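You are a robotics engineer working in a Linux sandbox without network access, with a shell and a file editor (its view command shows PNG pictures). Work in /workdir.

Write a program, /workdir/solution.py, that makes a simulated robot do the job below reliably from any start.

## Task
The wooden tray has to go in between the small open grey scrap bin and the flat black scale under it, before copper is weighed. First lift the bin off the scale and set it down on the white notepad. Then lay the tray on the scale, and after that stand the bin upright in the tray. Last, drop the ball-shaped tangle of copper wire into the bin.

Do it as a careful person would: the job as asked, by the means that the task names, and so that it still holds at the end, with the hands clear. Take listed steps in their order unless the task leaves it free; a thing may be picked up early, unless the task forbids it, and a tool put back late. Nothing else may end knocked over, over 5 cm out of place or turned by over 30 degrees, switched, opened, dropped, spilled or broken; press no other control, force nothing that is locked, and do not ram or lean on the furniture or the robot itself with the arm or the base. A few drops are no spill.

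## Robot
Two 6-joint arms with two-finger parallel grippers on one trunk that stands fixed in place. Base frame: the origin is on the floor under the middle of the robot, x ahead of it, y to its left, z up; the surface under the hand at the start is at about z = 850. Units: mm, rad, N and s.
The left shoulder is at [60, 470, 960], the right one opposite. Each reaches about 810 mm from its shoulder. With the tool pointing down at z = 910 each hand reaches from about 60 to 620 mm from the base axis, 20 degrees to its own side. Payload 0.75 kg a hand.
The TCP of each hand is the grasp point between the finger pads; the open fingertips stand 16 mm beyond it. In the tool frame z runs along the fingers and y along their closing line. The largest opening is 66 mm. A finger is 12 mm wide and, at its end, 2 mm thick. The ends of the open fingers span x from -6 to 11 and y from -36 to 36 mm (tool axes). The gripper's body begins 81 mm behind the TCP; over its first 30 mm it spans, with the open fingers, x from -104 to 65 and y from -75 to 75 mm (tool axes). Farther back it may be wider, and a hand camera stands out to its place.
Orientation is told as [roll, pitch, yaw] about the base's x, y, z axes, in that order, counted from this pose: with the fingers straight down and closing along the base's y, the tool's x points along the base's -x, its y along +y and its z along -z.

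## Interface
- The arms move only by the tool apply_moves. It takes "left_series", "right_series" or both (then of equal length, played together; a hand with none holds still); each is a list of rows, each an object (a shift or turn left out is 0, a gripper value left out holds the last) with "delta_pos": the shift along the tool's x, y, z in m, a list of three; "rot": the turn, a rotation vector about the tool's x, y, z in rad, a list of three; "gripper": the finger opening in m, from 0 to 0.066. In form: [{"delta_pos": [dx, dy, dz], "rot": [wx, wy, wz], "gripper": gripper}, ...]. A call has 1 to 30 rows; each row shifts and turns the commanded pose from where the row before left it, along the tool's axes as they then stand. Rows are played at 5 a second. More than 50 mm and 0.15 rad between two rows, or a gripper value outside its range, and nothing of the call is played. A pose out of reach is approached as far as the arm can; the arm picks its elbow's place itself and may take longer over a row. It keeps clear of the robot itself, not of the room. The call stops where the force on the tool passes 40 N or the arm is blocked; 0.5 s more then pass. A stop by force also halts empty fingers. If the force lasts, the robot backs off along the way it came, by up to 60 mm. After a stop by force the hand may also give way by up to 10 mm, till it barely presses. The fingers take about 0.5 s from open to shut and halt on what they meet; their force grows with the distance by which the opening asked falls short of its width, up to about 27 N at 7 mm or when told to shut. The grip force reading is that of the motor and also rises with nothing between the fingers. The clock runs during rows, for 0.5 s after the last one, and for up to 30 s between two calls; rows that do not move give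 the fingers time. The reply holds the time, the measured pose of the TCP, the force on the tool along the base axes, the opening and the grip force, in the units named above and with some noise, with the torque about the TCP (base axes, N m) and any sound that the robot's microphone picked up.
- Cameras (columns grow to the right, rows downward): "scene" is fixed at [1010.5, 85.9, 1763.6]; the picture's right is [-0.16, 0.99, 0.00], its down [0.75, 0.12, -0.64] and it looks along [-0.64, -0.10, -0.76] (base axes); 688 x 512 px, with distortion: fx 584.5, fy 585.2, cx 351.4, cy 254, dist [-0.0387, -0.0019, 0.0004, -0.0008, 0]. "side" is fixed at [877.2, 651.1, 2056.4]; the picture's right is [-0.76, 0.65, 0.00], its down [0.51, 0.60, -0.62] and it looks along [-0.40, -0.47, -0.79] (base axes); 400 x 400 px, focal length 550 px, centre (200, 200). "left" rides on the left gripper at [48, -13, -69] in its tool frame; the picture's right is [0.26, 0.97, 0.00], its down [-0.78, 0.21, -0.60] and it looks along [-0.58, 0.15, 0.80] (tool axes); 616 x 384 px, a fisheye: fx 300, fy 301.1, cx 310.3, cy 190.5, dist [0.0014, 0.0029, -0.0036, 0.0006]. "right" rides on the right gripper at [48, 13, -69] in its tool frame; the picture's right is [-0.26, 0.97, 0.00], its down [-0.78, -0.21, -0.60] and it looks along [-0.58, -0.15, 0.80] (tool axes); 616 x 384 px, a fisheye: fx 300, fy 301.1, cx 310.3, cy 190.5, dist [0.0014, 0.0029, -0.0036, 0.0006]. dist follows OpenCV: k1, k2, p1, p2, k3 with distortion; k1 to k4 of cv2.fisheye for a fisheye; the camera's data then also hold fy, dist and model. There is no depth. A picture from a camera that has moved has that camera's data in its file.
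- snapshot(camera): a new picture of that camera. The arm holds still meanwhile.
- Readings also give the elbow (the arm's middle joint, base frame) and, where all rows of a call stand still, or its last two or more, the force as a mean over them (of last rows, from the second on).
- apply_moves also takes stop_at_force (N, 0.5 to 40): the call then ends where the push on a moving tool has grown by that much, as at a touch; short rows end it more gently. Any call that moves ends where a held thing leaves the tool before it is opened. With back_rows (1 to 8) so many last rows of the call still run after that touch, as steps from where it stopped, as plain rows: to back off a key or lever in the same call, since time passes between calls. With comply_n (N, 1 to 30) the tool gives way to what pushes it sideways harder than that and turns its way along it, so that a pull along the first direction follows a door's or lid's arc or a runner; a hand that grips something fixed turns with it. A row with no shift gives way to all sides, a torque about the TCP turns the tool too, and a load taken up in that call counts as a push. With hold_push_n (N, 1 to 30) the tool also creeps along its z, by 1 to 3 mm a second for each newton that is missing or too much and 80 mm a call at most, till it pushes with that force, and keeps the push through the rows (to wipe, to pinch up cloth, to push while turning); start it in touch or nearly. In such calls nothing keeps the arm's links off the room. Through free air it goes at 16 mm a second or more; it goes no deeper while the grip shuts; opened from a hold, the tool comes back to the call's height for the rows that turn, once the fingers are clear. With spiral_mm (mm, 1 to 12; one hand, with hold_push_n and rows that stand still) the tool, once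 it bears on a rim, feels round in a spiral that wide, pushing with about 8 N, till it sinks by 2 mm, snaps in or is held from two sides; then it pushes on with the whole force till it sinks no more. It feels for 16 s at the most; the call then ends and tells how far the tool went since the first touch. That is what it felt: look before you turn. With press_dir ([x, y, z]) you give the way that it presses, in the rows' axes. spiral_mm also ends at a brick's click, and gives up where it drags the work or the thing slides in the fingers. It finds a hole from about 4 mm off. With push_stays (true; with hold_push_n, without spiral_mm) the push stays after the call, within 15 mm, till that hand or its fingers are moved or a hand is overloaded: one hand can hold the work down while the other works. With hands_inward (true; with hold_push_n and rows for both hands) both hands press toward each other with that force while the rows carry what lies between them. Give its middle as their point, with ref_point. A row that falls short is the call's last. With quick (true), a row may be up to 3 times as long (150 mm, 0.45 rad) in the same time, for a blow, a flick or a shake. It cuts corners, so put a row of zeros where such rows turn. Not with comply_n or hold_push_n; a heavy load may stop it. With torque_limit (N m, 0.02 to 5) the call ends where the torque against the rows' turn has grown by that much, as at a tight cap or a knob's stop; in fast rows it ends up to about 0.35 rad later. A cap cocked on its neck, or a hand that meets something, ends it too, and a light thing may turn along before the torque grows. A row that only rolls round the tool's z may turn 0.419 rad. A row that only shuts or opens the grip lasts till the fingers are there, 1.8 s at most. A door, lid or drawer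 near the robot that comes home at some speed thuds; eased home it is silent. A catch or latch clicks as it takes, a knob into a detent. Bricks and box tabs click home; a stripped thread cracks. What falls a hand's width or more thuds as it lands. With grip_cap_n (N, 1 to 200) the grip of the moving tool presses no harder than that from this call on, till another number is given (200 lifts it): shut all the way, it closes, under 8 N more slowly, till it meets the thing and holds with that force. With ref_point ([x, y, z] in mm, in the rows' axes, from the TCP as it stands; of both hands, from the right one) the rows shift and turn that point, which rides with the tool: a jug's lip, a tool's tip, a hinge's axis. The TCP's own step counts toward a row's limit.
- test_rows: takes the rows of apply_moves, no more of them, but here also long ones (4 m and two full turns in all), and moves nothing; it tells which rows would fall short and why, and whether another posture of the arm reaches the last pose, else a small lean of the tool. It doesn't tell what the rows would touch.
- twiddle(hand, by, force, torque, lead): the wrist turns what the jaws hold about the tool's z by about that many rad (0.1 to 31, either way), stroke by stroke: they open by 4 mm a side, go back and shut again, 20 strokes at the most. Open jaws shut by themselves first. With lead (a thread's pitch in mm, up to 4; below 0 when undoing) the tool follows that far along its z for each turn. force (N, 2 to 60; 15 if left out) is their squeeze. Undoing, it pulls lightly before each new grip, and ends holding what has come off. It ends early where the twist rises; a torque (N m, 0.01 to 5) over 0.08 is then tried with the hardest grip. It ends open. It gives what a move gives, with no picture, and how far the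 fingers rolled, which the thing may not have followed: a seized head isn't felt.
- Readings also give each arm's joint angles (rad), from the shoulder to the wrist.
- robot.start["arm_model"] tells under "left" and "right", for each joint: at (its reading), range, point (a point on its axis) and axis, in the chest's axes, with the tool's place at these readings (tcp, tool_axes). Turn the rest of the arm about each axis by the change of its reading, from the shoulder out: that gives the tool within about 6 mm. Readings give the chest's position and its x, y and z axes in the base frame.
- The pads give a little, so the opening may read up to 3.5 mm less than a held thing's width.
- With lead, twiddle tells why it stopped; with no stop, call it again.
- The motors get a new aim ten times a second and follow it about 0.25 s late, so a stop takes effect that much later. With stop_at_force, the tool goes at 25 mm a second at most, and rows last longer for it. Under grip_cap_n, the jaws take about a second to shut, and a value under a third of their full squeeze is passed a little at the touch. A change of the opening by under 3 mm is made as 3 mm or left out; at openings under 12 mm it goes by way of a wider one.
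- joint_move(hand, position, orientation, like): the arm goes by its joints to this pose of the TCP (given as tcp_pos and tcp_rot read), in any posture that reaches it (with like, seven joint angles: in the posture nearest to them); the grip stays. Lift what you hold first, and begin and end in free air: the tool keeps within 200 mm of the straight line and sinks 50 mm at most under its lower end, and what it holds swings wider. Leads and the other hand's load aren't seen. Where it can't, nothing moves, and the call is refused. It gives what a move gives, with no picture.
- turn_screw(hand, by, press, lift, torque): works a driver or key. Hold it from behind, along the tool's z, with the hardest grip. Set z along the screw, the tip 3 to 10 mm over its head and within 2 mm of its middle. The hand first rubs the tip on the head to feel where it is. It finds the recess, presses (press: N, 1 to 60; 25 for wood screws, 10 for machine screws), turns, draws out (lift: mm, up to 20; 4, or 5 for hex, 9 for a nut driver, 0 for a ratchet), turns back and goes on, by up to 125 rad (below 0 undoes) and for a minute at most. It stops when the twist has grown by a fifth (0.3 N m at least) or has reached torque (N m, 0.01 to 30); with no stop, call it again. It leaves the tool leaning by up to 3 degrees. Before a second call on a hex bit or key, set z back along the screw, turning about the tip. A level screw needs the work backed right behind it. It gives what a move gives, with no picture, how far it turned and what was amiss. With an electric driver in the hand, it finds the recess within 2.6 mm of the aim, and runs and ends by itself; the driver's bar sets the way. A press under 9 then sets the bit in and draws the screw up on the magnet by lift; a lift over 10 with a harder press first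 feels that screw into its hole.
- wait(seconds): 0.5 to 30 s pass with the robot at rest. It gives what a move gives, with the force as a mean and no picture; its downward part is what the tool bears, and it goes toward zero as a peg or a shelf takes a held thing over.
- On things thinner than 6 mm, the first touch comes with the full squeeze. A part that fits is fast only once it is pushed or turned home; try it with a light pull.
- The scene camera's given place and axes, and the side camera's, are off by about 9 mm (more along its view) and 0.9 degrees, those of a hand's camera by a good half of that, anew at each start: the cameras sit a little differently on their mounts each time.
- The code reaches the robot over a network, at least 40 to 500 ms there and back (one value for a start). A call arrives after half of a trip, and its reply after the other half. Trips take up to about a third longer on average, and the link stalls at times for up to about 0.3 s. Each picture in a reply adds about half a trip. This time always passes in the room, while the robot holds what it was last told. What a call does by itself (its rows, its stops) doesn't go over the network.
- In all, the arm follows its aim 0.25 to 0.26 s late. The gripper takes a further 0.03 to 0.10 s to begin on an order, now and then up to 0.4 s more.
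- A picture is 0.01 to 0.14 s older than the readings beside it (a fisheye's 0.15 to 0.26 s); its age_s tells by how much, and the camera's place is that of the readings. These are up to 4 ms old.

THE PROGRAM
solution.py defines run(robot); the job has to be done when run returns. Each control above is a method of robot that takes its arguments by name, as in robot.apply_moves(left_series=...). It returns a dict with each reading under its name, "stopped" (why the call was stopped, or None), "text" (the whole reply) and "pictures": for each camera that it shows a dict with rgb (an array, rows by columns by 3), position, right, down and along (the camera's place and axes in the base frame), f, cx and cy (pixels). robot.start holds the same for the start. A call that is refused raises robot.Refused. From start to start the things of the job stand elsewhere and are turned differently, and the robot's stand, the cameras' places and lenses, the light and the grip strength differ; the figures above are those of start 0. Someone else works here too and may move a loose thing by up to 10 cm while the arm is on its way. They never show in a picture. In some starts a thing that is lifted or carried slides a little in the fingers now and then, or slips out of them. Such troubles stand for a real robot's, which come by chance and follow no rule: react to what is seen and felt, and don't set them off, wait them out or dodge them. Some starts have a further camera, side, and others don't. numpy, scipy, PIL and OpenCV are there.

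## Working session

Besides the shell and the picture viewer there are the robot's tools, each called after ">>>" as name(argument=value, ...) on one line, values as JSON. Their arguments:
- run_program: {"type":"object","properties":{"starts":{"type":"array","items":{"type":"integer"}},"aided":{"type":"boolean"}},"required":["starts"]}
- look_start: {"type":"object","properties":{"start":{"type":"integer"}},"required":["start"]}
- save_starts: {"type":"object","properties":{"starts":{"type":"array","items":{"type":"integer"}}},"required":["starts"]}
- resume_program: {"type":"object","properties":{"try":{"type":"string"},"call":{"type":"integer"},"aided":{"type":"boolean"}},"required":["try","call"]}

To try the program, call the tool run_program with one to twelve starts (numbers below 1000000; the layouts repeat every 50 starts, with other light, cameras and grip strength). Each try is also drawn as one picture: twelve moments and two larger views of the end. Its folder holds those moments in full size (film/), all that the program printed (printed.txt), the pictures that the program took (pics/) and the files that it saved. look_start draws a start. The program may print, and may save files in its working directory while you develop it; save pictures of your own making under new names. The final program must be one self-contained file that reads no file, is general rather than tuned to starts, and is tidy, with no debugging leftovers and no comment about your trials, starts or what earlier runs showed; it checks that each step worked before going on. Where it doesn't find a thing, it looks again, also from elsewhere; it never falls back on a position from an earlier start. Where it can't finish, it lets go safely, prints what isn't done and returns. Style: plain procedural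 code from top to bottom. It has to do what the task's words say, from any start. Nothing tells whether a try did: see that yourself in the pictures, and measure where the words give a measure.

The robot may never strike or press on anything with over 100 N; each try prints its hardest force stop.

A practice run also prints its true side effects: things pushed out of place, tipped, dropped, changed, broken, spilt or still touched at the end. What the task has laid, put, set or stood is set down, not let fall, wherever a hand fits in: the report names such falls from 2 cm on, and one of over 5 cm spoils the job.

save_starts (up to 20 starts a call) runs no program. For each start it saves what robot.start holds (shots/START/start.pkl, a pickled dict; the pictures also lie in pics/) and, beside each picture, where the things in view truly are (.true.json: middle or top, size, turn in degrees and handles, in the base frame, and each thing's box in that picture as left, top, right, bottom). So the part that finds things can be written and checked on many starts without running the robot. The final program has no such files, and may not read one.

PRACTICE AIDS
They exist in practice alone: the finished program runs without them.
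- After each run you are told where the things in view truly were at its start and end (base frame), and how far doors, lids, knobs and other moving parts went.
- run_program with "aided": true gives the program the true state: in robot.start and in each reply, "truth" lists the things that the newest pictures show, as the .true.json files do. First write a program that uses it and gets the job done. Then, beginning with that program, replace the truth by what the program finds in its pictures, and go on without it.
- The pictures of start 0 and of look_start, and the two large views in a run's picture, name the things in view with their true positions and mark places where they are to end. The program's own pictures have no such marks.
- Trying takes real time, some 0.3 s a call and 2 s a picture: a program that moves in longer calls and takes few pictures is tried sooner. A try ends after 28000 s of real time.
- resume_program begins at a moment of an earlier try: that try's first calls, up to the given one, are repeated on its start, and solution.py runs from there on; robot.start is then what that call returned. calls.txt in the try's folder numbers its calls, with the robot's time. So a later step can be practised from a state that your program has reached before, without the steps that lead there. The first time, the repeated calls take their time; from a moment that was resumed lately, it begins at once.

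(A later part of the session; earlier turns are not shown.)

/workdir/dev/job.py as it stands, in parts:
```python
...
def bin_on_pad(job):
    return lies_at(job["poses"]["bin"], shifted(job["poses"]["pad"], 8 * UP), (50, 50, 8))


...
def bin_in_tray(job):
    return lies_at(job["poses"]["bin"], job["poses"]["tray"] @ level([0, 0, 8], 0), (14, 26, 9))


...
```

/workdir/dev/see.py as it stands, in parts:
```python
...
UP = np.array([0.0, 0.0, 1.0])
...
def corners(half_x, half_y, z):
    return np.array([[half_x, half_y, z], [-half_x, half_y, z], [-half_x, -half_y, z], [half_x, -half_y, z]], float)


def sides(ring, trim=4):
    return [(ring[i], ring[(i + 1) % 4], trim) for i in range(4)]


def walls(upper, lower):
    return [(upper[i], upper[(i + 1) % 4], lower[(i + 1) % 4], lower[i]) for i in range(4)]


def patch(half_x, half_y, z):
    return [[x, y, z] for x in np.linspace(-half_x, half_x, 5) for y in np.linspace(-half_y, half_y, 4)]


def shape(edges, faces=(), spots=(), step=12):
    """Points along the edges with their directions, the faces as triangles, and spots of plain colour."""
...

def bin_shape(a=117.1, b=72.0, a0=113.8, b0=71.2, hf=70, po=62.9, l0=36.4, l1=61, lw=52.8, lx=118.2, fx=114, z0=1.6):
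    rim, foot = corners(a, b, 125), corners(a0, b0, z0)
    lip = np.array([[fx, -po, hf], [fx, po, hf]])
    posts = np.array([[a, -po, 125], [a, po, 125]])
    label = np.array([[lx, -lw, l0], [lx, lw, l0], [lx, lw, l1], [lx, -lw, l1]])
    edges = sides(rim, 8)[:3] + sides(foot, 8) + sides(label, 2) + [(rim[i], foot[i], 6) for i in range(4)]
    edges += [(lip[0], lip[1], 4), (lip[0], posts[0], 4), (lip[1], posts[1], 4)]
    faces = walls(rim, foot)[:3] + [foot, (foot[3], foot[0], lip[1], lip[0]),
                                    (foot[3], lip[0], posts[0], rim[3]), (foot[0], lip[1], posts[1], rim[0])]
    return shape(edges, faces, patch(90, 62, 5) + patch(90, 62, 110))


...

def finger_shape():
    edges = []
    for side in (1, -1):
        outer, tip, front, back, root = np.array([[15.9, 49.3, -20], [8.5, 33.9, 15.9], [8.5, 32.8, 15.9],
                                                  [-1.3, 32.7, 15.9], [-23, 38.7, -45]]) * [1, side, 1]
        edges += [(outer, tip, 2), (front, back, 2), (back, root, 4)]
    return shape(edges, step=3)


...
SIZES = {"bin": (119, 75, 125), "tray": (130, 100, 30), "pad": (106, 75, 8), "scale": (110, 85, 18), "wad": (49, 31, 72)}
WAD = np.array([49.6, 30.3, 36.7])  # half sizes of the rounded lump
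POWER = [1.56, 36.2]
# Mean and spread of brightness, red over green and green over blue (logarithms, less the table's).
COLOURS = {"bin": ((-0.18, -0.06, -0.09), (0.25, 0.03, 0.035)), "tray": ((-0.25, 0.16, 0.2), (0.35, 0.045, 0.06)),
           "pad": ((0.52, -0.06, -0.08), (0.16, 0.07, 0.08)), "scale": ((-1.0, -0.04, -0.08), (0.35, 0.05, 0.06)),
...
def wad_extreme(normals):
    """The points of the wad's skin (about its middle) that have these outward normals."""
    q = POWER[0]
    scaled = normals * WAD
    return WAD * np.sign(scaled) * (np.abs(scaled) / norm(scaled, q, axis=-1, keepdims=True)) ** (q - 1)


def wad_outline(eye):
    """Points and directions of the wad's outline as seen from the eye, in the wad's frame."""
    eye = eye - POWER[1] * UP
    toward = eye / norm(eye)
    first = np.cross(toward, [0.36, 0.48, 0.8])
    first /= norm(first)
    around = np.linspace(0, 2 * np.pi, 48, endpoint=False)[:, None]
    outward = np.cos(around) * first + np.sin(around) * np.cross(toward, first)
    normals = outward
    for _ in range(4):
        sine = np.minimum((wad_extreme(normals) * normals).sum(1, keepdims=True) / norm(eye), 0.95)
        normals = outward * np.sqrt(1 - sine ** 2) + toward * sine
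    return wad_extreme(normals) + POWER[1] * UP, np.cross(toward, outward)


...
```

```bash
cd /workdir; cat dev/job.py
```

```text
from collections import Counter
from act import *


# ---------------------------------------------------------------- planning

HELD_OPENINGS = {"bin": (0.8, 9), "tray": (6, 19), "wad": (45, 67)}
SKEW = 25 * DEG  # by so much the wad may lie askew for the fingers to go round it
# Outer points of the left hand with its fingers open: the rail, the fingers, the camera and the wrist.
BODY = np.array([[x, side * y, z] for side in (1, -1) for x, y, z in
                 ((24, 75, -81), (-24, 75, -81), (24, 75, -111), (24, 35, -81), (22, 68, -63), (20, 62, -45), (-20, 62, -45),
                  (18, 57, -35), (17, 53, -25), (15, 48, -15), (13, 43, -5), (11, 39, 5), (35, 30, -150), (35, 30, -200))]
                + [[64, y, z] for y in (12, -13, -38) for z in (-57, -75)])


def camera_height(lean):
    """How far the hand camera's housing stays above the TCP of a leaning hand."""
    return 57 * np.cos(lean) - 64 * np.sin(lean)


def gap(name, frame, other, other_frame):
    """The free distance in the plan between two things; below 0 where they overlap."""
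    points = wad_outline(1e4 * UP)[0] if other == "wad" else SHAPES[other]["points"]
    beyond = np.abs(placed(inv(frame) @ other_frame, points)[:, :2]) - SIZES[name][:2]
    return (norm(np.maximum(beyond, 0), axis=1) + np.minimum(beyond.max(1), 0)).min()


def room(job, points):
    """By about how many mm the scene camera shows each point to be clear of the other things on the table."""
    view, distances = job["clutter"]
    camera = job["poses"]["scene"]
    return sample(distances, project(view, camera, points)) * norm(points - camera[:3, 3], axis=1) / view["f"]


def rim_grip(job, name, goals):
    """The easiest grip on a long wall that reaches the thing and one of its goals, in the thing's frame, and that goal."""
    hand, frame, options = HAND_FOR[name], job["poses"][name], []
    for lean in np.arange(0, 34, 3) * DEG:
        across, up = (72, 125 - min(24, camera_height(lean) - 4)) if name == "bin" else (95, 25)
        for goal, side, yaw, along in product(goals, (1, -1), (0, np.pi), (0, 25, 50)):
            grip = tool([-along * np.cos(yaw), side * across, up], yaw, lean)
            worst = max(strain(job, hand, shifted(way @ grip, 30 * UP)) for way in (frame, goal))
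            worst += 0.2 * strain(job, hand, between(frame, goal, 0.5) @ grip)
            options.append((worst + 25 * lean + (0.25 if name == "bin" else 0.8) * along + 8 * apart(frame, goal)[1]
                            + 0.02 * norm((frame @ grip)[:2, 3]), grip, goal))
    return min(options, key=lambda option: option[0])[1:]


def bearing(job, place):
    """The direction from the left shoulder to a place."""
    way = place - job["shoulder"]["left"]
    return np.arctan2(way[1], way[0])


def awkwardness(job, poses, frame):
    """How hard a low pose is for the left hand, by its reach and by how near it comes to what stands about."""
    points = placed(frame, BODY)
    clear = room(job, points[points[:, 2] < TABLE + 130]).min()
    cost = strain(job, "left", shifted(frame, 15 * UP)) + max(0, 18 - clear) + 3 * max(0, 8 - clear)
    for name in ("bin", "tray"):
        clear = (np.abs(placed(inv(poses[name]), points)) - SIZES[name]).max(1).min()
        cost += max(0, 18 - clear) + 2 * max(0, 8 - clear)
    return cost


def wad_skew(job, grip):
    return wrap(heading(grip) - yaw_of(job["poses"]["wad"]), np.pi)


def wad_grip(job, skew=SKEW):
    """The handiest grip on the wad with the tray on the scale, at most so skew to the wad. Returns its cost and its pose."""
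    poses, options = dict(job["poses"]), []
    if not tray_on_scale(job):
        poses["tray"] = tray_goal(job)
    middle = placed(poses["wad"], 38 * UP)
    for aside, lean, short in product(range(-90, 91, 5), (0, 10, 20, 25, 30, 35, 40, 45, 50, 55), (7, 14)):
        grip = tool(middle, bearing(job, middle) + aside * DEG, lean * DEG) @ level([0, 0, -short], 0)
        askew = abs(wad_skew(job, grip))
        if askew <= skew:
            options.append((awkwardness(job, poses, grip) + 0.15 * lean + 0.4 * short + 20 * min(askew, SKEW) ** 2, grip))
    return min(options, key=lambda option: option[0])


def twist_pose(job, angle):
    """Where the fingertips best come to rest on the wad to twist it by this angle. Returns the cost and the pose."""
    poses, options = job["poses"], []
    top = placed(poses["wad"], 70 * UP)
    for aside, lean in product(range(-60, 61, 5), range(20, 61, 5)):
        start = level(top, bearing(job, top) + aside * DEG) @ tool([-7 * np.sin(lean * DEG), 0, 0], 0, lean * DEG)
        across = np.sign(angle) * wad_skew(job, start) % np.pi
        options.append((max(awkwardness(job, poses, frame) for frame in (start, twisted(start, [0, 0, 0, 0, 0, angle], top)))
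                        + 0.15 * lean + 100 * max(0, 38 * DEG - across, across - 110 * DEG), start))
    return min(options, key=lambda option: option[0])


def twist_angle(job):
    """By how much to twist the wad next so that it is handier to grip; 0 if that is not worth it."""
    cost, grip = wad_grip(job, np.pi)
    angle = np.sign(wad_skew(job, grip)) * 32 * DEG
    return angle if wad_grip(job)[0] > cost + 0.4 * twist_pose(job, angle)[0] + 3 else 0


def drop_pose(job):
    """Where the left hand gets the wad lowest into the bin."""
    frame, options = job["poses"]["bin"], []
    for along, lean in product((-45, -20, 0, 20, 45), np.arange(0, 56, 5) * DEG):
        place = placed(frame, [along, 0, 125 - min(25, camera_height(lean) - 8)])
        goal = tool(place, bearing(job, place), lean)
        options.append((strain(job, "left", pose(goal, [*place[:2], frame[2, 3] + 185])) + place[2] + 0.1 * abs(along), goal))
    return min(options, key=lambda option: option[0])[1]


def tray_goal(job):
    """Across the scale, clear of its keys on the near side, and as central as the wad, the way to it and the bin allow."""
    poses, options = job["poses"], []
    way_in = level(poses["wad"][:3, 3], bearing(job, poses["wad"][:3, 3])) @ level([-55, 0, 0], 0)
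    for along, aside in product((31, 28), range(-36, 37, 4)):
        goal = poses["scale"] @ level([along, aside, 18], np.pi / 2)
        clear = min([9] + [gap("tray", goal, name, poses[name]) for name in (("wad", "bin") if bin_on_pad(job) else ("wad",))])
        options.append((0.2 * abs(aside) + 0.4 * max(0, abs(aside) - 20) - 0.1 * along - 1.5 * clear
                        - 0.4 * min(20, gap("tray", goal, "wad", way_in)), goal))
    return min(options, key=lambda option: option[0])[1]


def pad_goal(job):
    """On the notepad, as central and as square to it as leaves room for the tray on the scale."""
    pad, tray, options = job["poses"]["pad"], tray_goal(job), []
    away = (pad - tray)[:3, 3] * [1, 1, 0] / norm((pad - tray)[:2, 3])
    for spin, shift in product(np.arange(-30, 91, 5) * DEG, range(0, 41, 5)):
        goal = level(pad[:3, 3] + shift * away + 8 * UP, yaw_of(job["poses"]["scale"]) + spin)
        skew = abs(wrap(yaw_of(goal) - yaw_of(pad), np.pi))
        options.append((0.5 * shift + 10 * skew + 5 * abs(spin) - min(25, gap("tray", tray, "bin", goal)), goal))
    return min(options, key=lambda option: option[0])[1]


def tray_path(job, goal):
    """Two way points that take the tray low over the table and round what stands there."""
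    poses, options = job["poses"], []
    start = pose(poses["tray"], [*poses["tray"][:2, 3], goal[2, 3]])
    rim = SHAPES["tray"]["points"][SHAPES["tray"]["points"][:, 2] == 30]
    for back, first, second in product((0, 25, 50, 75), (0, 0.35, 0.6), (0.6, 0.8, 1)):
        one, two = between(start, goal, first), between(start, goal, second)
        way = [start, pose(start, [start[0, 3] - back, one[1, 3], goal[2, 3]]),
               pose(goal, [start[0, 3] - back if second < 1 else goal[0, 3], two[1, 3], goal[2, 3]]), goal]
        steps = [between(a, b, share) for a, b in zip(way, way[1:]) for share in (0.25, 0.5, 0.75, 1)]
        crowding = 0
        for frame in steps:
            points = placed(frame, rim)
            clear = [25, *room(job, points)[points[:, 0] > poses["scale"][0, 3]]]
            crowding += 25 - min(clear + [gap("tray", frame, name, poses[name]) for name in ("wad", "bin")])
        worst = max(strain(job, "left", frame @ job["grips"]["tray"]) for frame in steps)
        options.append((worst + 0.5 * crowding + 0.2 * back + first + abs(second - 0.8), way[1:3]))
    return min(options, key=lambda option: option[0])[1]


# ---------------------------------------------------------------- checks

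def lies_at(frame, goal, spans):
    """Whether a thing lies level and within these distances of a goal, along the goal's axes."""
    return tilt_of(frame) < 3.5 * DEG and (np.abs(placed(inv(goal), frame[:3, 3])) < spans).all()


def bin_on_pad(job):
    return lies_at(job["poses"]["bin"], shifted(job["poses"]["pad"], 8 * UP), (50, 50, 8))


def tray_on_scale(job):
    tray, middle = job["poses"]["tray"], job["poses"]["scale"] @ level([36, 0, 18], 0)
    return lies_at(tray, middle, (15, 46, 8)) and abs(tray[:3, 0] @ middle[:3, 0]) < 0.1


def bin_in_tray(job):
    return lies_at(job["poses"]["bin"], job["poses"]["tray"] @ level([0, 0, 8], 0), (14, 26, 9))


def wad_in_bin(job, views):
    """Whether copper shows through the bin's mouth."""
    for view in views:
        camera, mouth = job["poses"][view["name"]], placed(job["poses"]["bin"], np.mgrid[-108:109:4, -64:65:4, 125:126].reshape(3, -1).T)
        if (sample(likeness(view, camera, "wad"), project(view, camera, mouth)) > 0.2).sum() > 25:
            return True
    return False


def holds(job, name):
    least, most = HELD_OPENINGS[name]
    return least < job["reply"][HAND_FOR[name] + "_grip_width"] < most


def check_grip(job, name):
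    if not holds(job, name):
        raise Trouble("the %s is not in the fingers" % name)


def see_held(job, name):
    """Measure how the bin or the tray lies in the hand. Returns the fixed cameras' views."""
    hand = HAND_FOR[name]
    views = snap(job, *job["fixed"], hand)
    check_grip(job, name)
    now = hand_pose(job, hand)
    poses = dict(job["poses"], **{name: now @ inv(job["grips"][name]), hand: now @ job["mount"][hand]})
    free = {name: (now[:3, 3], spreads(5, 8, 6, 3)), hand: (now[:3, 3], spreads(3, 2, 1.5, 1.5))}
    poses, match = fit(views, poses, [name], free, 24, 200)
    if evidence(match[name]) < 0.1 * len(match[name]) + 3:
        raise Trouble("the %s is not seen in the hand" % name)
    job["poses"][name], job["grips"][name] = poses[name], inv(poses[name]) @ now
    return views[:-1]


# ---------------------------------------------------------------- handling

def approach(job, name, plan, above=55):
    """Bring the open fingers over a thing, following it if it has been moved. Returns the hand's pose for the grip."""
    hand, poses = HAND_FOR[name], job["poses"]
    for _ in range(4):
        before, grip = poses[name], plan()
        travel(job, hand, shifted(grip, above * UP), TABLE + (200 if bin_in_tray(job) else 125))
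        *views, close = snap(job, *job["fixed"], hand)
        if not update(job, views, name):
            raise Trouble("the %s is no longer seen where it was" % name)
        distance, angle = apart(before, poses[name])
        if locate_hand(job, close, spreads(6, 4, 1.3, 1.3)) and distance < 15 and angle < 8 * DEG:
            return poses[name] @ inv(before) @ grip
    raise Trouble("the hand does not find its place over the %s" % name)


def shut_on(job, name):
    job["grips"][name] = inv(job["poses"][name]) @ hand_pose(job, HAND_FOR[name])
    fingers(job, HAND_FOR[name], 0)
    check_grip(job, name)


def take_by_rim(job, name, goals):
    """Grip a long wall from above, unless the thing is held already. Returns the goal that suits the grip."""
    hand, poses = HAND_FOR[name], job["poses"]
    if name not in job["grips"]:
        fingers(job, hand, 44)
        grip = approach(job, name, lambda: poses[name] @ rim_grip(job, name, goals)[0])
        if lower(job, hand, grip, -14 if name == "tray" else 0) > 12:
            raise Trouble("the fingers do not get down over the %s's wall" % name)
        shut_on(job, name)
    return min(goals, key=lambda goal: strain(job, hand, shifted(goal, 30 * UP) @ job["grips"][name]) + 8 * apart(poses[name], goal)[1])


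def carry(job, name, goal, within=6.0):
    hand = HAND_FOR[name]
    try:
        move(job, hand, goal @ job["grips"][name], within, 40, 10)
    finally:
        job["poses"][name] = hand_pose(job, hand) @ inv(job["grips"][name])
    check_grip(job, name)


def hover(job, name, goal, within):
    """Carry the thing to a pose and correct by sight till it is there. Returns the last views."""
    for _ in range(5):
        carry(job, name, goal, 0.6 * within)
        views = see_held(job, name)
        miss = (job["poses"][name] - goal)[:3, 3] * [1, 1, 0.5]
        if max(norm(miss), 110 * apart(job["poses"][name], goal)[1]) < within:
            break
    return views


def lift(job, name, height):
    """Lift a thing straight up; if it slides in the fingers, put it back so that it can be gripped anew."""
    frame, grip = job["poses"][name], job["grips"][name]
    goal = level([*frame[:2, 3], height], yaw_of(frame))
    carry(job, name, goal, 4)
    see_held(job, name)
    if job["grips"][name][2, 3] > grip[2, 3] + 11:
        put_down(job, name)
        raise Trouble("the %s slides in the fingers" % name)
    if not lies_at(job["poses"][name], goal, (10, 10, 7)):
        hover(job, name, goal, 7)


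def set_down(job, name, goal, above, within):
    """Line the thing up over its goal, lower it till it bears, see that it sits right and let go."""
    hand = HAND_FOR[name]
    hover(job, name, shifted(goal, above * UP), within)
    lower(job, hand, goal @ job["grips"][name])
    see_held(job, name)
    if not lies_at(job["poses"][name], goal, (within + 4, within + 4, 9)):
        raise Trouble("the %s does not come to rest at its goal" % name)
    job["poses"][name] = level([*job["poses"][name][:2, 3], goal[2, 3]], yaw_of(job["poses"][name]))
    del job["grips"][name]
    fingers(job, hand, 34)


def withdraw(job):
    """Note what has slipped out, and take the empty hands up and away."""
    for name in [name for name in job["grips"] if not holds(job, name)]:
        frame = job["poses"][name]
        job["poses"][name] = level([*frame[:2, 3], TABLE if name == "wad" else frame[2, 3] - 25], yaw_of(frame))
        del job["grips"][name]
    for hand in HANDS:
        now = hand_pose(job, hand)
        if hand not in [HAND_FOR[name] for name in job["grips"]]:
            if now[2, 3] < TABLE + 200:
                fingers(job, hand, max(34, job["reply"][hand + "_grip_width"]))
                move(job, hand, shifted(now, 35 * UP - 45 * now[:3, 2]), 15, 30)
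            park(job, hand)


def look_over(job):
    """See where the free things are now. Look again through the hands' cameras, and from elsewhere, for one that is not found."""
    poses = job["poses"]
    views = snap(job, *job["fixed"])
    job["wad in bin"] = "wad" not in job["grips"] and wad_in_bin(job, views)
    for name in ("bin", "tray", "wad"):
        if name in job["grips"] or (name == "wad" and job["wad in bin"]):
            continue
        if not update(job, views, name) and not look_again(job, name):
            raise Trouble("the %s is not found" % name)
    job["clutter"] = views[0], clutter_map(views[0], poses)


def look_again(job, name):
    """Search for a thing through the cameras of the empty hands, from several places."""
    for place in ((290, 310), (330, 170), (380, 400)):
        for hand in set(HANDS) - {HAND_FOR[held] for held in job["grips"]}:
            travel(job, hand, tool([place[0], place[1] * (1 if hand == "left" else -1), TABLE + 280], 0, 15 * DEG))
            view, = snap(job, hand)
            locate_hand(job, view, spreads(6, 4, 1.3, 1.3))
            job["poses"][hand] = hand_pose(job, hand) @ job["mount"][hand]
            if update(job, [view], name):
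                return True
    return False


# ---------------------------------------------------------------- the steps

def bin_to_pad(job):
    """put the bin on the notepad"""
    poses = job["poses"]
    height = max(TABLE + 42, poses["tray"][2, 3] + 44 if gap("tray", poses["tray"], "bin", poses["bin"]) < -20 else 0)
    take_by_rim(job, "bin", [pad_goal(job)])
    lift(job, "bin", height)
    halfway = between(poses["bin"], shifted(pad_goal(job), (height - TABLE - 8) * UP), 0.35)
    update(job, hover(job, "bin", halfway, 14), "pad")
    goal = pad_goal(job)
    set_down(job, "bin", goal, height - goal[2, 3], 7)


def tray_to_scale(job):
    """lay the tray on the scale"""
    poses = job["poses"]
    if "wad" in job["grips"]:
        put_down(job, "wad")
        return
    if "tray" not in job["grips"] and gap("tray", poses["tray"], "scale", poses["scale"]) > 0:
        views, before = snap(job, *job["fixed"]), poses["scale"]
        if not update(job, views, "scale") and not look_again(job, "scale"):
            raise Trouble("the scale is not found")
        if lies_at(poses["scale"], before, (12, 12, 5)) and apart(poses["scale"], before)[1] < 4 * DEG:
            poses["scale"] = before
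    goal = tray_goal(job)
    goal = take_by_rim(job, "tray", [goal, goal @ level([0, 0, 0], np.pi)])
    lift(job, "tray", goal[2, 3] + 22)
    for way in tray_path(job, shifted(goal, 22 * UP)):
        views = hover(job, "tray", way, 12)
    set_down(job, "tray", goal, 22, 4)


def turn_wad(job):
    """turn the wad so that the fingers fit round it"""
    poses = job["poses"]
    fingers(job, "left", 66)
    for _ in range(3):
        angle = twist_angle(job)
        if not angle:
            return
        start = approach(job, "wad", lambda: twist_pose(job, angle)[1], 32)
        move(job, "left", shifted(start, 24 * UP), 3)
        press = 12 if lower(job, "left", start, -6) > -4 else 4
        now, middle = reading(job, "left"), as_told(job, "left", poses["wad"])[:3, 3]
        play(job, "left", [now] + [twisted(now, [0, 0, -press, 0, 0, part], middle) for part in np.linspace(0, angle, 12)])
        poses["wad"] = poses["wad"] @ level([0, 0, 0], angle)
        now = hand_pose(job, "left")
        move(job, "left", pose(now, [*now[:2, 3], TABLE + 102]), 6)
        if not update(job, snap(job, *job["fixed"]), "wad"):
            raise Trouble("the wad is not seen after the twist")


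def take_wad(job):
    """pick up the wad"""
    fingers(job, "left", 66)
    grip = approach(job, "wad", lambda: wad_grip(job)[1])
    move(job, "left", shifted(grip, 50 * UP), 3)
    if lower(job, "left", grip, 0, 8) > 12:
        raise Trouble("the fingers do not get down round the wad")
    shut_on(job, "wad")
    now = hand_pose(job, "left")
    way = [shifted(now, 20 * UP), shifted(now, 65 * UP) @ pose(turn([0, -10 * DEG, 0]), [0, 0, 0])]
    if not bin_in_tray(job):
        way += [tool(job["free place"] + height * UP, bearing(job, job["free place"]), 15 * DEG) for height in (120, 78)]
    for frame in way:
        carry(job, "wad", frame @ inv(job["grips"]["wad"]), 8)


def bin_to_tray(job):
    """stand the bin in the tray"""
    poses = job["poses"]
    goal = level(poses["tray"][:3, 3] + 8 * UP, yaw_of(poses["tray"]))
    goal = take_by_rim(job, "bin", [goal, goal @ level([0, 0, 0], np.pi)])
    lift(job, "bin", goal[2, 3] + 38)
    update(job, hover(job, "bin", between(poses["bin"], shifted(goal, 38 * UP), 0.4), 12), "tray")
    goal = nearer_end(level(poses["tray"][:3, 3] + 8 * UP, yaw_of(poses["tray"])), goal)
    set_down(job, "bin", goal, 38, 3)


def drop_wad(job):
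    """drop the wad into the bin"""
    goal = drop_pose(job)
    travel(job, "left", pose(goal, [*goal[:2, 3], job["poses"]["bin"][2, 3] + 188]), job["poses"]["bin"][2, 3] + 188)
    check_grip(job, "wad")
    lower(job, "left", goal, 0)
    job["poses"]["wad"] = shifted(job["poses"]["bin"], 5 * UP)
    for _ in range(4):
        fingers(job, "left", 66)
        if fingers(job, "left", 30) < 40:
            break


def put_down(job, name):
    """Lower a held thing straight down till it bears, and let go."""
    hand = HAND_FOR[name]
    frame = hand_pose(job, hand) @ inv(job["grips"][name])
    lower(job, hand, pose(frame, [*frame[:2, 3], TABLE]) @ job["grips"][name])
    job["poses"][name] = hand_pose(job, hand) @ inv(job["grips"].pop(name))
    fingers(job, hand, 66 if name == "wad" else 34)


def next_step(job):
    """The step that is due, or None. The wad is picked up before the bin comes back and stands in the way."""
    tries, lying = job["tries"], "wad" not in job["grips"] and not job["wad in bin"]
    if not tray_on_scale(job) and not bin_on_pad(job):
        return bin_to_pad
    if lying and tries[turn_wad] < 3 + tries[take_wad] and twist_angle(job):
        return turn_wad
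    if not tray_on_scale(job):
        return tray_to_scale
    if lying and (tries[take_wad] < 4 or bin_in_tray(job)):
        return take_wad
    if not bin_in_tray(job):
        return bin_to_tray
    return drop_wad if "wad" in job["grips"] else None


def begin(robot):
    start = robot.start
    job = {"robot": robot, "reply": start, "poses": {}, "grips": {}, "mount": {}, "tries": Counter(),
           "fixed": [name for name in ("scene", "side") if name in start["pictures"]],
           "error": {hand: np.eye(4) for hand in HANDS}, "sightings": {hand: [] for hand in HANDS},
           "shoulder": {hand: np.add(start["chest position"], start["arm_model"][hand]["point"][1]) for hand in HANDS}}
    job["told mount"] = {hand: inv(reading(job, hand)) @ make_view(hand, start["pictures"][hand], None)["told"] for hand in HANDS}
    return job


def calibrate(job):
    calibrate_fixed(job)
    for hand in HANDS:
        calibrate_hand(job, hand)
    poses = job["poses"]
    for name in HEIGHTS:
        if name not in poses and not look_again(job, name):
            raise Trouble("the %s is not found" % name)
    poses["scale"] = nearer_end(poses["bin"] @ level([-20, 0, -18], 0), np.eye(4))
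    job["free place"] = poses["tray"][:3, 3]


def work(job):
    """Look, do the step that is due, and so on. Returns whether the last look showed the job done."""
    task, troubles = None, 0
    while troubles < 16 and job["tries"][task] < 10:
        try:
            withdraw(job)
            if "scale" not in job["poses"]:
                calibrate(job)
            if not {"bin", "tray"} & set(job["grips"]):
                look_over(job)
                task = next_step(job)
            if task is None:
                return True
            job["tries"][task] += 1
            task(job)
        except (Trouble, job["robot"].Refused) as trouble:
            print("Trouble:", trouble)
            troubles += 1
    return False


def give_up(job):
    """Put down what is held, take the hands clear and say what is not done."""
    for name in [*job["grips"], None]:
        try:
            put_down(job, name) if name else withdraw(job)
        except (Trouble, job["robot"].Refused) as trouble:
            print("Trouble:", trouble)
    known = "scale" in job["poses"]
    laid = known and tray_on_scale(job)
    for task, done in ((bin_to_pad, laid or known and bin_on_pad(job)), (tray_to_scale, laid),
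                       (bin_to_tray, laid and bin_in_tray(job)), (drop_wad, job.get("wad in bin"))):
        if not done:
            print("Not done:", task.__doc__)


def run(robot):
    job = begin(robot)
    if work(job):
        print("The job is done.")
    else:
        give_up(job)
```

```bash
cd /workdir; cat dev/stub.py dev/main_stub.py dev/mono_stub.py dev/inject.py dev/dbg.py dev/sumlog.py dev/t13.py; cat solution.py; ls runs | tail -20
```

```text
import sys; sys.path.insert(0,'/workdir/dev')
import dbg, act, job as J
NAMES='snap update locate_hand calibrate_fixed calibrate_mount calibrate_hand see_held lower fingers travel hover take_by_rim set_down bin_to_pad tray_to_scale take_wad turn_wad bin_to_tray drop_wad put_down look_again wad_in_bin'.split()
dbg.hook(vars(act),NAMES)
for n in NAMES:
    if hasattr(act,n): setattr(J,n,getattr(act,n))
dbg.hook(vars(J),[n for n in NAMES if not hasattr(act,n)])

_step=act.step
def step(job,hand,goal,speed=20):
    dbg.D['goal']=act.as_told(job,hand,goal); _step(job,hand,goal,speed)
act.step=J.step=step
import sys; sys.path.insert(0,'/workdir/dev')
from stub import *
def run(robot):
    J.run(dbg.Spy(robot))
import sys; sys.path.insert(0,'/workdir/dev')
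from stub import *
def run(robot):
    robot=dbg.Spy(robot); robot.start=dict(robot.start,pictures={k:v for k,v in robot.start['pictures'].items() if k!='side'})
    J.run(robot)
"""development only: open the fingers at a chosen moment of a carry, to practise the recovery"""
import os
from stub import *
from see import *
def arm(plan):
    n=int(os.getcwd().split('start')[-1].split('/')[0]); todo=list(plan[n]); play=act.play
    def wrapped(job,hand,way):
        play(job,hand,way)
        if todo:
            name,cond=todo[0]
            if name in job['grips'] and act.HAND_FOR[name]==hand:
                F=act.hand_pose(job,hand)@inv(job['grips'][name]); P=job['poses']
                if cond(F[:3,3]-P['scale'][:3,3],job):
                    todo.pop(0); dbg.log('* moved INJECT',name,F[:3,3].round())
                    job['reply']=job['robot'].apply_moves(**{hand+'_series':[{'gripper':0.066 if name=='wad' else 0.02},{},{},{'gripper':0},{},{},{}]})
                    raise act.Trouble('injected')
    act.play=J.play=wrapped
"""development hooks: log calls, compare with truth, keep views"""
import pickle, sys, time, numpy as np
from see import *
np.set_printoptions(precision=1,suppress=True,linewidth=200)
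D=dict(truth={},n=0,looks=[])
def log(*a):
    with open('dbg.txt','a') as f: print(*a,file=f)
def tp(t,n):
    off=dict(bin=-90,tray=0,pad=90,scale=90,wad=90)[n]; return np.array(t['centre']),t['yaw']+off,t['tilt']
NM={'parts bin':'bin','wooden tray':'tray','notepad':'pad','kitchen scale':'scale','tangled copper wad':'wad'}
MID=dict(bin=62.8,tray=15,pad=4,scale=9,wad=36)
def compare(job,names=None):
    T=D['truth']; o=''
    if 'G' not in D and all(n in T and n in job['poses'] for n in('bin','tray','pad')):
        A=np.array([placed(job['poses'][n],MID[n]*UP) for n in('bin','tray','pad')]); B=np.array([T[n]['centre'] for n in('bin','tray','pad')],float); a,b=A-A.mean(0),B-B.mean(0)
        R=turn(np.arctan2(np.cross(a,b)[:,2].sum(),(a*b)[:,:2].sum())*UP); D['G']=pose(R,B.mean(0)-R@A.mean(0))
    for n in names or job['poses']:
        if n not in MID or n not in job['poses']: continue
        F=job['poses'][n]; o+=f' | {n} {placed(F,MID[n]*UP)} y{yaw_of(F)/DEG:.1f} t{tilt_of(F)/DEG:.1f}'
        if n in T and 'G' in D:
            c,y,t=tp(T[n],n); F=D['G']@F; o+=f' (e {placed(F,MID[n]*UP)-c} {wrap(yaw_of(F)/DEG-y,180):.0f} T{t})'
    return o
class Spy:
    def __init__(s,r): s.r=r; s.start=r.start; s.Refused=r.Refused; s.job=None
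    def __getattr__(s,k):
        def call(**kw):
            r=getattr(s.r,k)(**kw); D['n']+=1
            for t in r.get('truth',[]) if k=='snapshot' else []:
                if t['name'] in NM and 'centre' in t: D['truth'][NM[t['name']]]=t
                if t['name'] not in NM or t['name']=='kitchen scale':
                    key=(t['name'],) if 'hank' not in t['name'] else None; c=np.array(t.get('centre',[0,0,0]),float)
                    if key and norm(D.setdefault(key,c)-c)>2.5: log('* moved',t['name'],c-D[key]); D[key]=c
            if k=='apply_moves' and s.job:
                h=[x for x in kw if x.endswith('_series')][0][:-7]; rows=kw[h+'_series']
                from act import reading,pressure
                a=reading(s.job,h); a0=a[:3,3].copy()
                for w in rows: a=a@pose(turn(w.get('rot',[0,0,0])),1000*np.array(w.get('delta_pos',[0,0,0])))
                extra=[l for l in r['text'].split('\n') if l.split(':')[0] not in r and not l.startswith('stops so far')]
                log(f"  #{D['n']} t{r['t']} {h[0]} n{len(rows)} {np.array(r[h+'_tcp_pos'])} {np.degrees(r[h+'_tcp_rot'])} cmd {a[:3,3]-a0} miss {r[h+'_tcp_pos']-D.pop('goal',a)[:3,3]} p{pressure(dict(s.job,reply=r),h):.1f} g{r[h+'_grip_width']}/{r[h+'_finger_force']:.0f} F{np.round(r[h+'_force']).astype(int)}",*extra)
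            return r
        return call
def hook(G,names):
    for nm in names:
        if nm not in G: continue
        def mk(nm,f):
            def w(job,*a,**k):
                if isinstance(job['robot'],Spy): job['robot'].job=job
                args=[x if isinstance(x,(str,int,float)) else x['name'] if isinstance(x,dict) and 'name' in x else x[:3,3] if getattr(x,'shape',0)==(4,4) else '.' for x in a]
                if nm not in('update','locate_hand','snap','calibrate_mount'): log('>',nm,*args)
                before={n:p.copy() for n,p in job.get('poses',{}).items()}; eb=dict(job['error'])
                try: r=f(job,*a,**k)
                except Exception as e: log('!',nm,repr(e)[:300]); raise
                if nm=='snap':
                    D['looks'].append(dict(n=D['n'],views=[{k:x for k,x in v.items() if k not in('log','copper')} for v in r],truth=dict(D['truth']),job={k:(dict(x) if isinstance(x,dict) else x) for k,x in job.items() if k not in('robot','tries')}))
                    D['looks'][-1]['job']['reply'].pop('pictures',None); pickle.dump(D['looks'][-1],open('look%03d.pkl'%D['n'],'wb')); log('  snap',D['n'],*a)
                elif nm=='locate_hand':
                    h=a[0]['name']; e=job['error'][h]; log('< hand',h,r,e[:3,3],angles(e)/DEG,'by',(e-eb[h])[:3,3])
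                elif nm in('update','calibrate_fixed','see_held','look_close'):
                    log('<',nm,r if isinstance(r,(bool,np.bool_)) else job['grips'][a[0]][:3,3] if nm=='see_held' else '',compare(job,[x for x in a if isinstance(x,str) and x in MID] or None))
                elif isinstance(r,(bool,float,np.floating,np.bool_)): log('<',nm,r)
                return r
            return w
        G[nm]=mk(nm,G[nm])
def save(job):
    pickle.dump((D['n'],D.get('G'),{k:v for k,v in job.items() if k not in('robot','reply','tries')}),open('job.pkl','wb'))
def resume(robot,folder):
    D['n'],G,job=pickle.load(open('/workdir/runs/%s/job.pkl'%folder,'rb'))
    if G is not None: D['G']=G
    job['robot']=Spy(robot); job['robot'].job=job; job['reply']=robot.start; job['tries']=__import__('collections').Counter()
    return job
import re,sys,numpy as np
for d in sys.argv[1:]:
    mx=[];ctx='';steps=[];err={}
    for l in open(d+'/dbg.txt'):
        if l.startswith('>'):
            ctx=l[2:30].strip()
            if ctx in 'bin_to_pad tray_to_scale take_wad turn_wad bin_to_tray drop_wad'.split() or ctx.startswith(('put_down','look_again')): steps.append(''.join(w[0] for w in ctx.split()[0].split('_')) if 'wad' not in ctx else ctx[:4])
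        m=re.search(r'#(\d+).*F\[([-\d\s]+)\]',l)
        if m: mx.append((round(float(np.linalg.norm([int(x) for x in m[2].split()]))),m[1]))
        if l.startswith('! ') and l.split()[1] in 'bin_to_pad tray_to_scale take_wad turn_wad bin_to_tray drop_wad'.split(): steps.append('!#%s'%mx[-1][1])
        if l.startswith('* moved'): steps.append('*%s#%s'%(l[8:].strip(),mx[-1][1]))
        if l.startswith('< hand') and ' by ' in l and int(mx[-1][1])>16:
            e=np.linalg.norm([float(x) for x in l.split('by [')[1].strip()[:-1].split()])
            if e>err.get('hand',(0,))[0]: err['hand']=(round(e,1),mx[-1][1])
        if l.startswith(('< see_held','< update')):
            m=re.search(r'\| (\w+) .*\(e \[([^]]*)\] (\S+)',l)
            if m:
                e=np.linalg.norm([float(x) for x in m[2].split()]); k=l[2:5]
                if m[1]!='scale' and e>err.get(k,(0,))[0]: err[k]=(round(e,1),m[1],mx[-1][1])
    print(d[5:],' '.join(steps),'| F',*max(mx),'| err',*[' '.join(map(str,(k,)+v)) for k,v in err.items()])
from wplan import *
import time,os
os.makedirs('cache',exist_ok=True)
def full(s):
    job=layout(s); P=job['poses']
    st=pickle.load(open(f'/workdir/shots/{s}/start.pkl','rb')); v=make_view('scene',st['pictures']['scene'],np.zeros((0,4)))
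    P['scene']=v['told']
    if not os.path.exists(f'cache/{s}.npy'):
        Q,_=fit([v],P,['bin','tray','pad','wad'],{'scene':(v['told'][:3,3],spreads(15,10,1,1))},28,200); np.save(f'cache/{s}.npy',Q['scene'])
    P['scene']=np.load(f'cache/{s}.npy'); job['clutter']=v,clutter_map(v,P)
    return job
if __name__=='__main__':
  for s in range(40):
    job=full(s); P=job['poses']; CPw=placed(P['scale']@CF,CP); P['bin']=pad_goal(job); o=''
    tp=placed(P['tray'],SHAPES['tray']['points'])
    for k in range(3):
        a=sk=twist_angle(job)
        if not a: break
        w=P['wad']; st=twist_pose(job,a)[1]; S=[st,twisted(st,[0,0,0,0,0,a],w[:3,3])]
        o+=' | tw%.0f sk%.0f L%.0f l%.0f ca%.0f tr%.0f'%(sk/DEG,wad_skew(job,st)/DEG,np.degrees(np.arccos(-st[2,2])),max(length(job,x) for x in S),min(clear(x,CPw) for x in S),min(clear(x,tp) for x in S)); P['wad']=w@level([0,0,0],a)
    P['tray']=tray_goal(job); tp=placed(P['tray'],SHAPES['tray']['points']); g=wad_grip(job)[1]; o+=' AGAIN'*bool(twist_angle(job))
    print('%2d as%3.0f bin%3.0f gap%3.0f/%3.0f ph%3.0f sk%3.0f L%.0f z%.0f l%.0f carton %2.0f tray %2.0f'%(s,(P['tray']-P['scale'])[1,3],norm((P['bin']-P['pad'])[:2,3]),gap('tray',P['tray'],'bin',P['bin']),gap('tray',P['tray'],'wad',P['wad']),(heading(g)-bearing(job,g[:3,3]))/DEG,wad_skew(job,g)/DEG,np.degrees(np.arccos(-g[2,2])),g[2,3]-850,length(job,shifted(g,15*UP)),clear(g,CPw),clear(g,tp)),o)
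import sys; sys.path.insert(0,'/workdir/dev')
from inject import *
def run(robot):
    arm({2:[('bin',lambda d,j:d[1]<-85),('tray',lambda d,j:d[1]<150),('wad',lambda d,j:d[0]<110 and d[2]>50),('bin',lambda d,j:J.tray_on_scale(j) and d[1]>-150)],
         18:[('tray',lambda d,j:d[1]<90),('bin',lambda d,j:J.tray_on_scale(j) and d[1]>-70),('wad',lambda d,j:d[2]>140)],
         11:[('bin',lambda d,j:J.tray_on_scale(j) and d[1]>-110),('wad',lambda d,j:d[2]>140 and d[1]<200)],
         13:[('wad',lambda d,j:d[0]<150 and d[2]>50),('bin',lambda d,j:J.tray_on_scale(j) and d[1]>-190),('wad',lambda d,j:d[2]>140 and d[1]<260)]})
    J.run(dbg.Spy(robot))
022_start6
022_start7
023_start1
023_start14
023_start17
023_start20
023_start25
023_start31
023_start4
023_start7
024_start10
024_start11
024_start12
024_start18
024_start22
024_start8
025_start11
025_start13
025_start18
025_start2
```

View /workdir/start0/pics/000_scene.png

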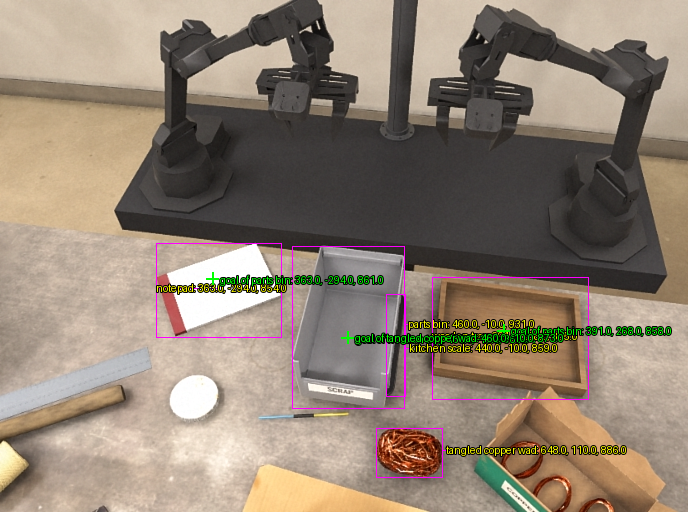

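```bash
cd /workdir/dev; cp see.py see_v3.py; cp act.py act_v3.py; cp job.py job_v3.py
python3 - <<'E'
s=open('see.py').read()
a=s.index('def bin_shape('); b=s.index('def finger_shape')
s=s[:a]+'''def bin_shape():
    """An open box whose labelled end wall is cut down to a lip."""
    rim, foot = corners(117.1, 72, 125), corners(113.8, 71.2, 1.6)
    lip = np.array([[114, -62.9, 70], [114, 62.9, 70]])
    posts = np.array([[117.1, -62.9, 125], [117.1, 62.9, 125]])
    label = np.array([[118.2, -52.8, 36.4], [118.2, 52.8, 36.4], [118.2, 52.8, 61], [118.2, -52.8, 61]])
    edges = sides(rim, 8)[:3] + sides(foot, 8) + sides(label, 2) + [(rim[i], foot[i], 6) for i in range(4)]
    edges += [(lip[0], lip[1], 4), (lip[0], posts[0], 4), (lip[1], posts[1], 4)]
    faces = walls(rim, foot)[:3] + [foot, (foot[3], foot[0], lip[1], lip[0]),
                                    (foot[3], lip[0], posts[0], rim[3]), (foot[0], lip[1], posts[1], rim[0])]
    return shape(edges, faces, patch(90, 62, 5) + patch(90, 62, 110))


def tray_shape():
    rim, foot = corners(130, 100, 30), corners(130, 100, 0)
    inner, floor = corners(119.8, 89.8, 30), corners(119.8, 89.8, 8.4)
    return shape(sides(rim) + sides(foot) + sides(inner) + sides(floor),
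                 walls(rim, foot) + walls(rim, inner) + walls(inner, floor) + [floor], patch(120, 90, 20))


def pad_shape():
    top, binding = corners(105.4, 74.7, 6.8), ([83.9, -74.7, 6.8], [83.9, 74.7, 6.8], 4)
    return shape(sides(top) + [binding], [top], np.add(patch(85, 66, 6.8), [-11, 0, 0]))


def scale_shape():
    top = corners(109.3, 84, 12)
    return shape(sides(top, 20), [top], patch(100, 78, 12))


'''+s[b:]
s=s.replace('''WAD = np.array([49.6, 30.3, 36.7])  # half sizes of the rounded lump
POWER = [1.56, 36.2]
''','''WAD = np.array([49.6, 30.3, 36.7])  # half sizes of the rounded lump
WAD_MIDDLE = 36.2 * UP
WAD_ROUNDNESS = 1.56  # 2 would be an ellipsoid, 1 a box
''')
s=s.replace('''    q = POWER[0]
    scaled = normals * WAD
    return WAD * np.sign(scaled) * (np.abs(scaled) / norm(scaled, q, axis=-1, keepdims=True)) ** (q - 1)''','''    scaled = normals * WAD
    return WAD * np.sign(scaled) * (np.abs(scaled) / norm(scaled, WAD_ROUNDNESS, axis=-1, keepdims=True)) ** (WAD_ROUNDNESS - 1)''')
s=s.replace('POWER[1] * UP','WAD_MIDDLE')
open('see.py','w').write(s)
s=open('job.py').read()
s=s.replace('''    for task, done in ((bin_to_pad, laid or known and bin_on_pad(job)), (tray_to_scale, laid),
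                       (bin_to_tray, laid and bin_in_tray(job)), (drop_wad, job.get("wad in bin"))):
        if not done:
            print("Not done:", task.__doc__)''','''    for words, done in (("set the bin on the notepad", laid or known and bin_on_pad(job)),
                        ("lay the tray on the scale", laid),
                        ("stand the bin in the tray", laid and bin_in_tray(job)),
                        ("drop the copper wad into the bin", job.get("wad in bin"))):
        if not done:
            print("Not done:", words)''')
for d in ('put the bin on the notepad','lay the tray on the scale','pick up the wad','stand the bin in the tray','drop the wad into the bin'):
    s=s.replace('    """%s"""\n'%d,'')
s=s.replace('"""turn the wad so that the fingers fit round it"""','"""Twist the wad under the resting fingertips so that the fingers fit round it."""')
open('job.py','w').write(s)
E
cat > build.py <<'E'
import re
parts=[open('/workdir/dev/%s.py'%n).read() for n in('see','act','job')]
parts=[re.sub(r'^from (see|act|collections) import .*\n','',p,flags=re.M).strip('\n') for p in parts]
head='''"""Put the tray between the scrap bin and the scale, then drop the copper wad into the bin.

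The things are found by fitting their edges to the fixed cameras' pictures, and each hand is located among them
through its own camera. The right hand carries the bin, the left one the tray and the wad. After every step the
program looks again and picks the step that is due, so a thing that was moved or has slipped is fetched anew.
"""
from collections import Counter
'''
s=head+'\n\n\n'.join(parts)+'\n'
open('/workdir/solution.py','w').write(s); open('/workdir/dev/built.py','w').write(s)
print(s.count('\n'),'lines; longest',max(map(len,s.split('\n'))))
E
python3 build.py; cd ..; python3 -c "import solution"; grep -n POWER dev/see.py dev/act.py dev/job.py
```

```text
1222 lines; longest 137
```

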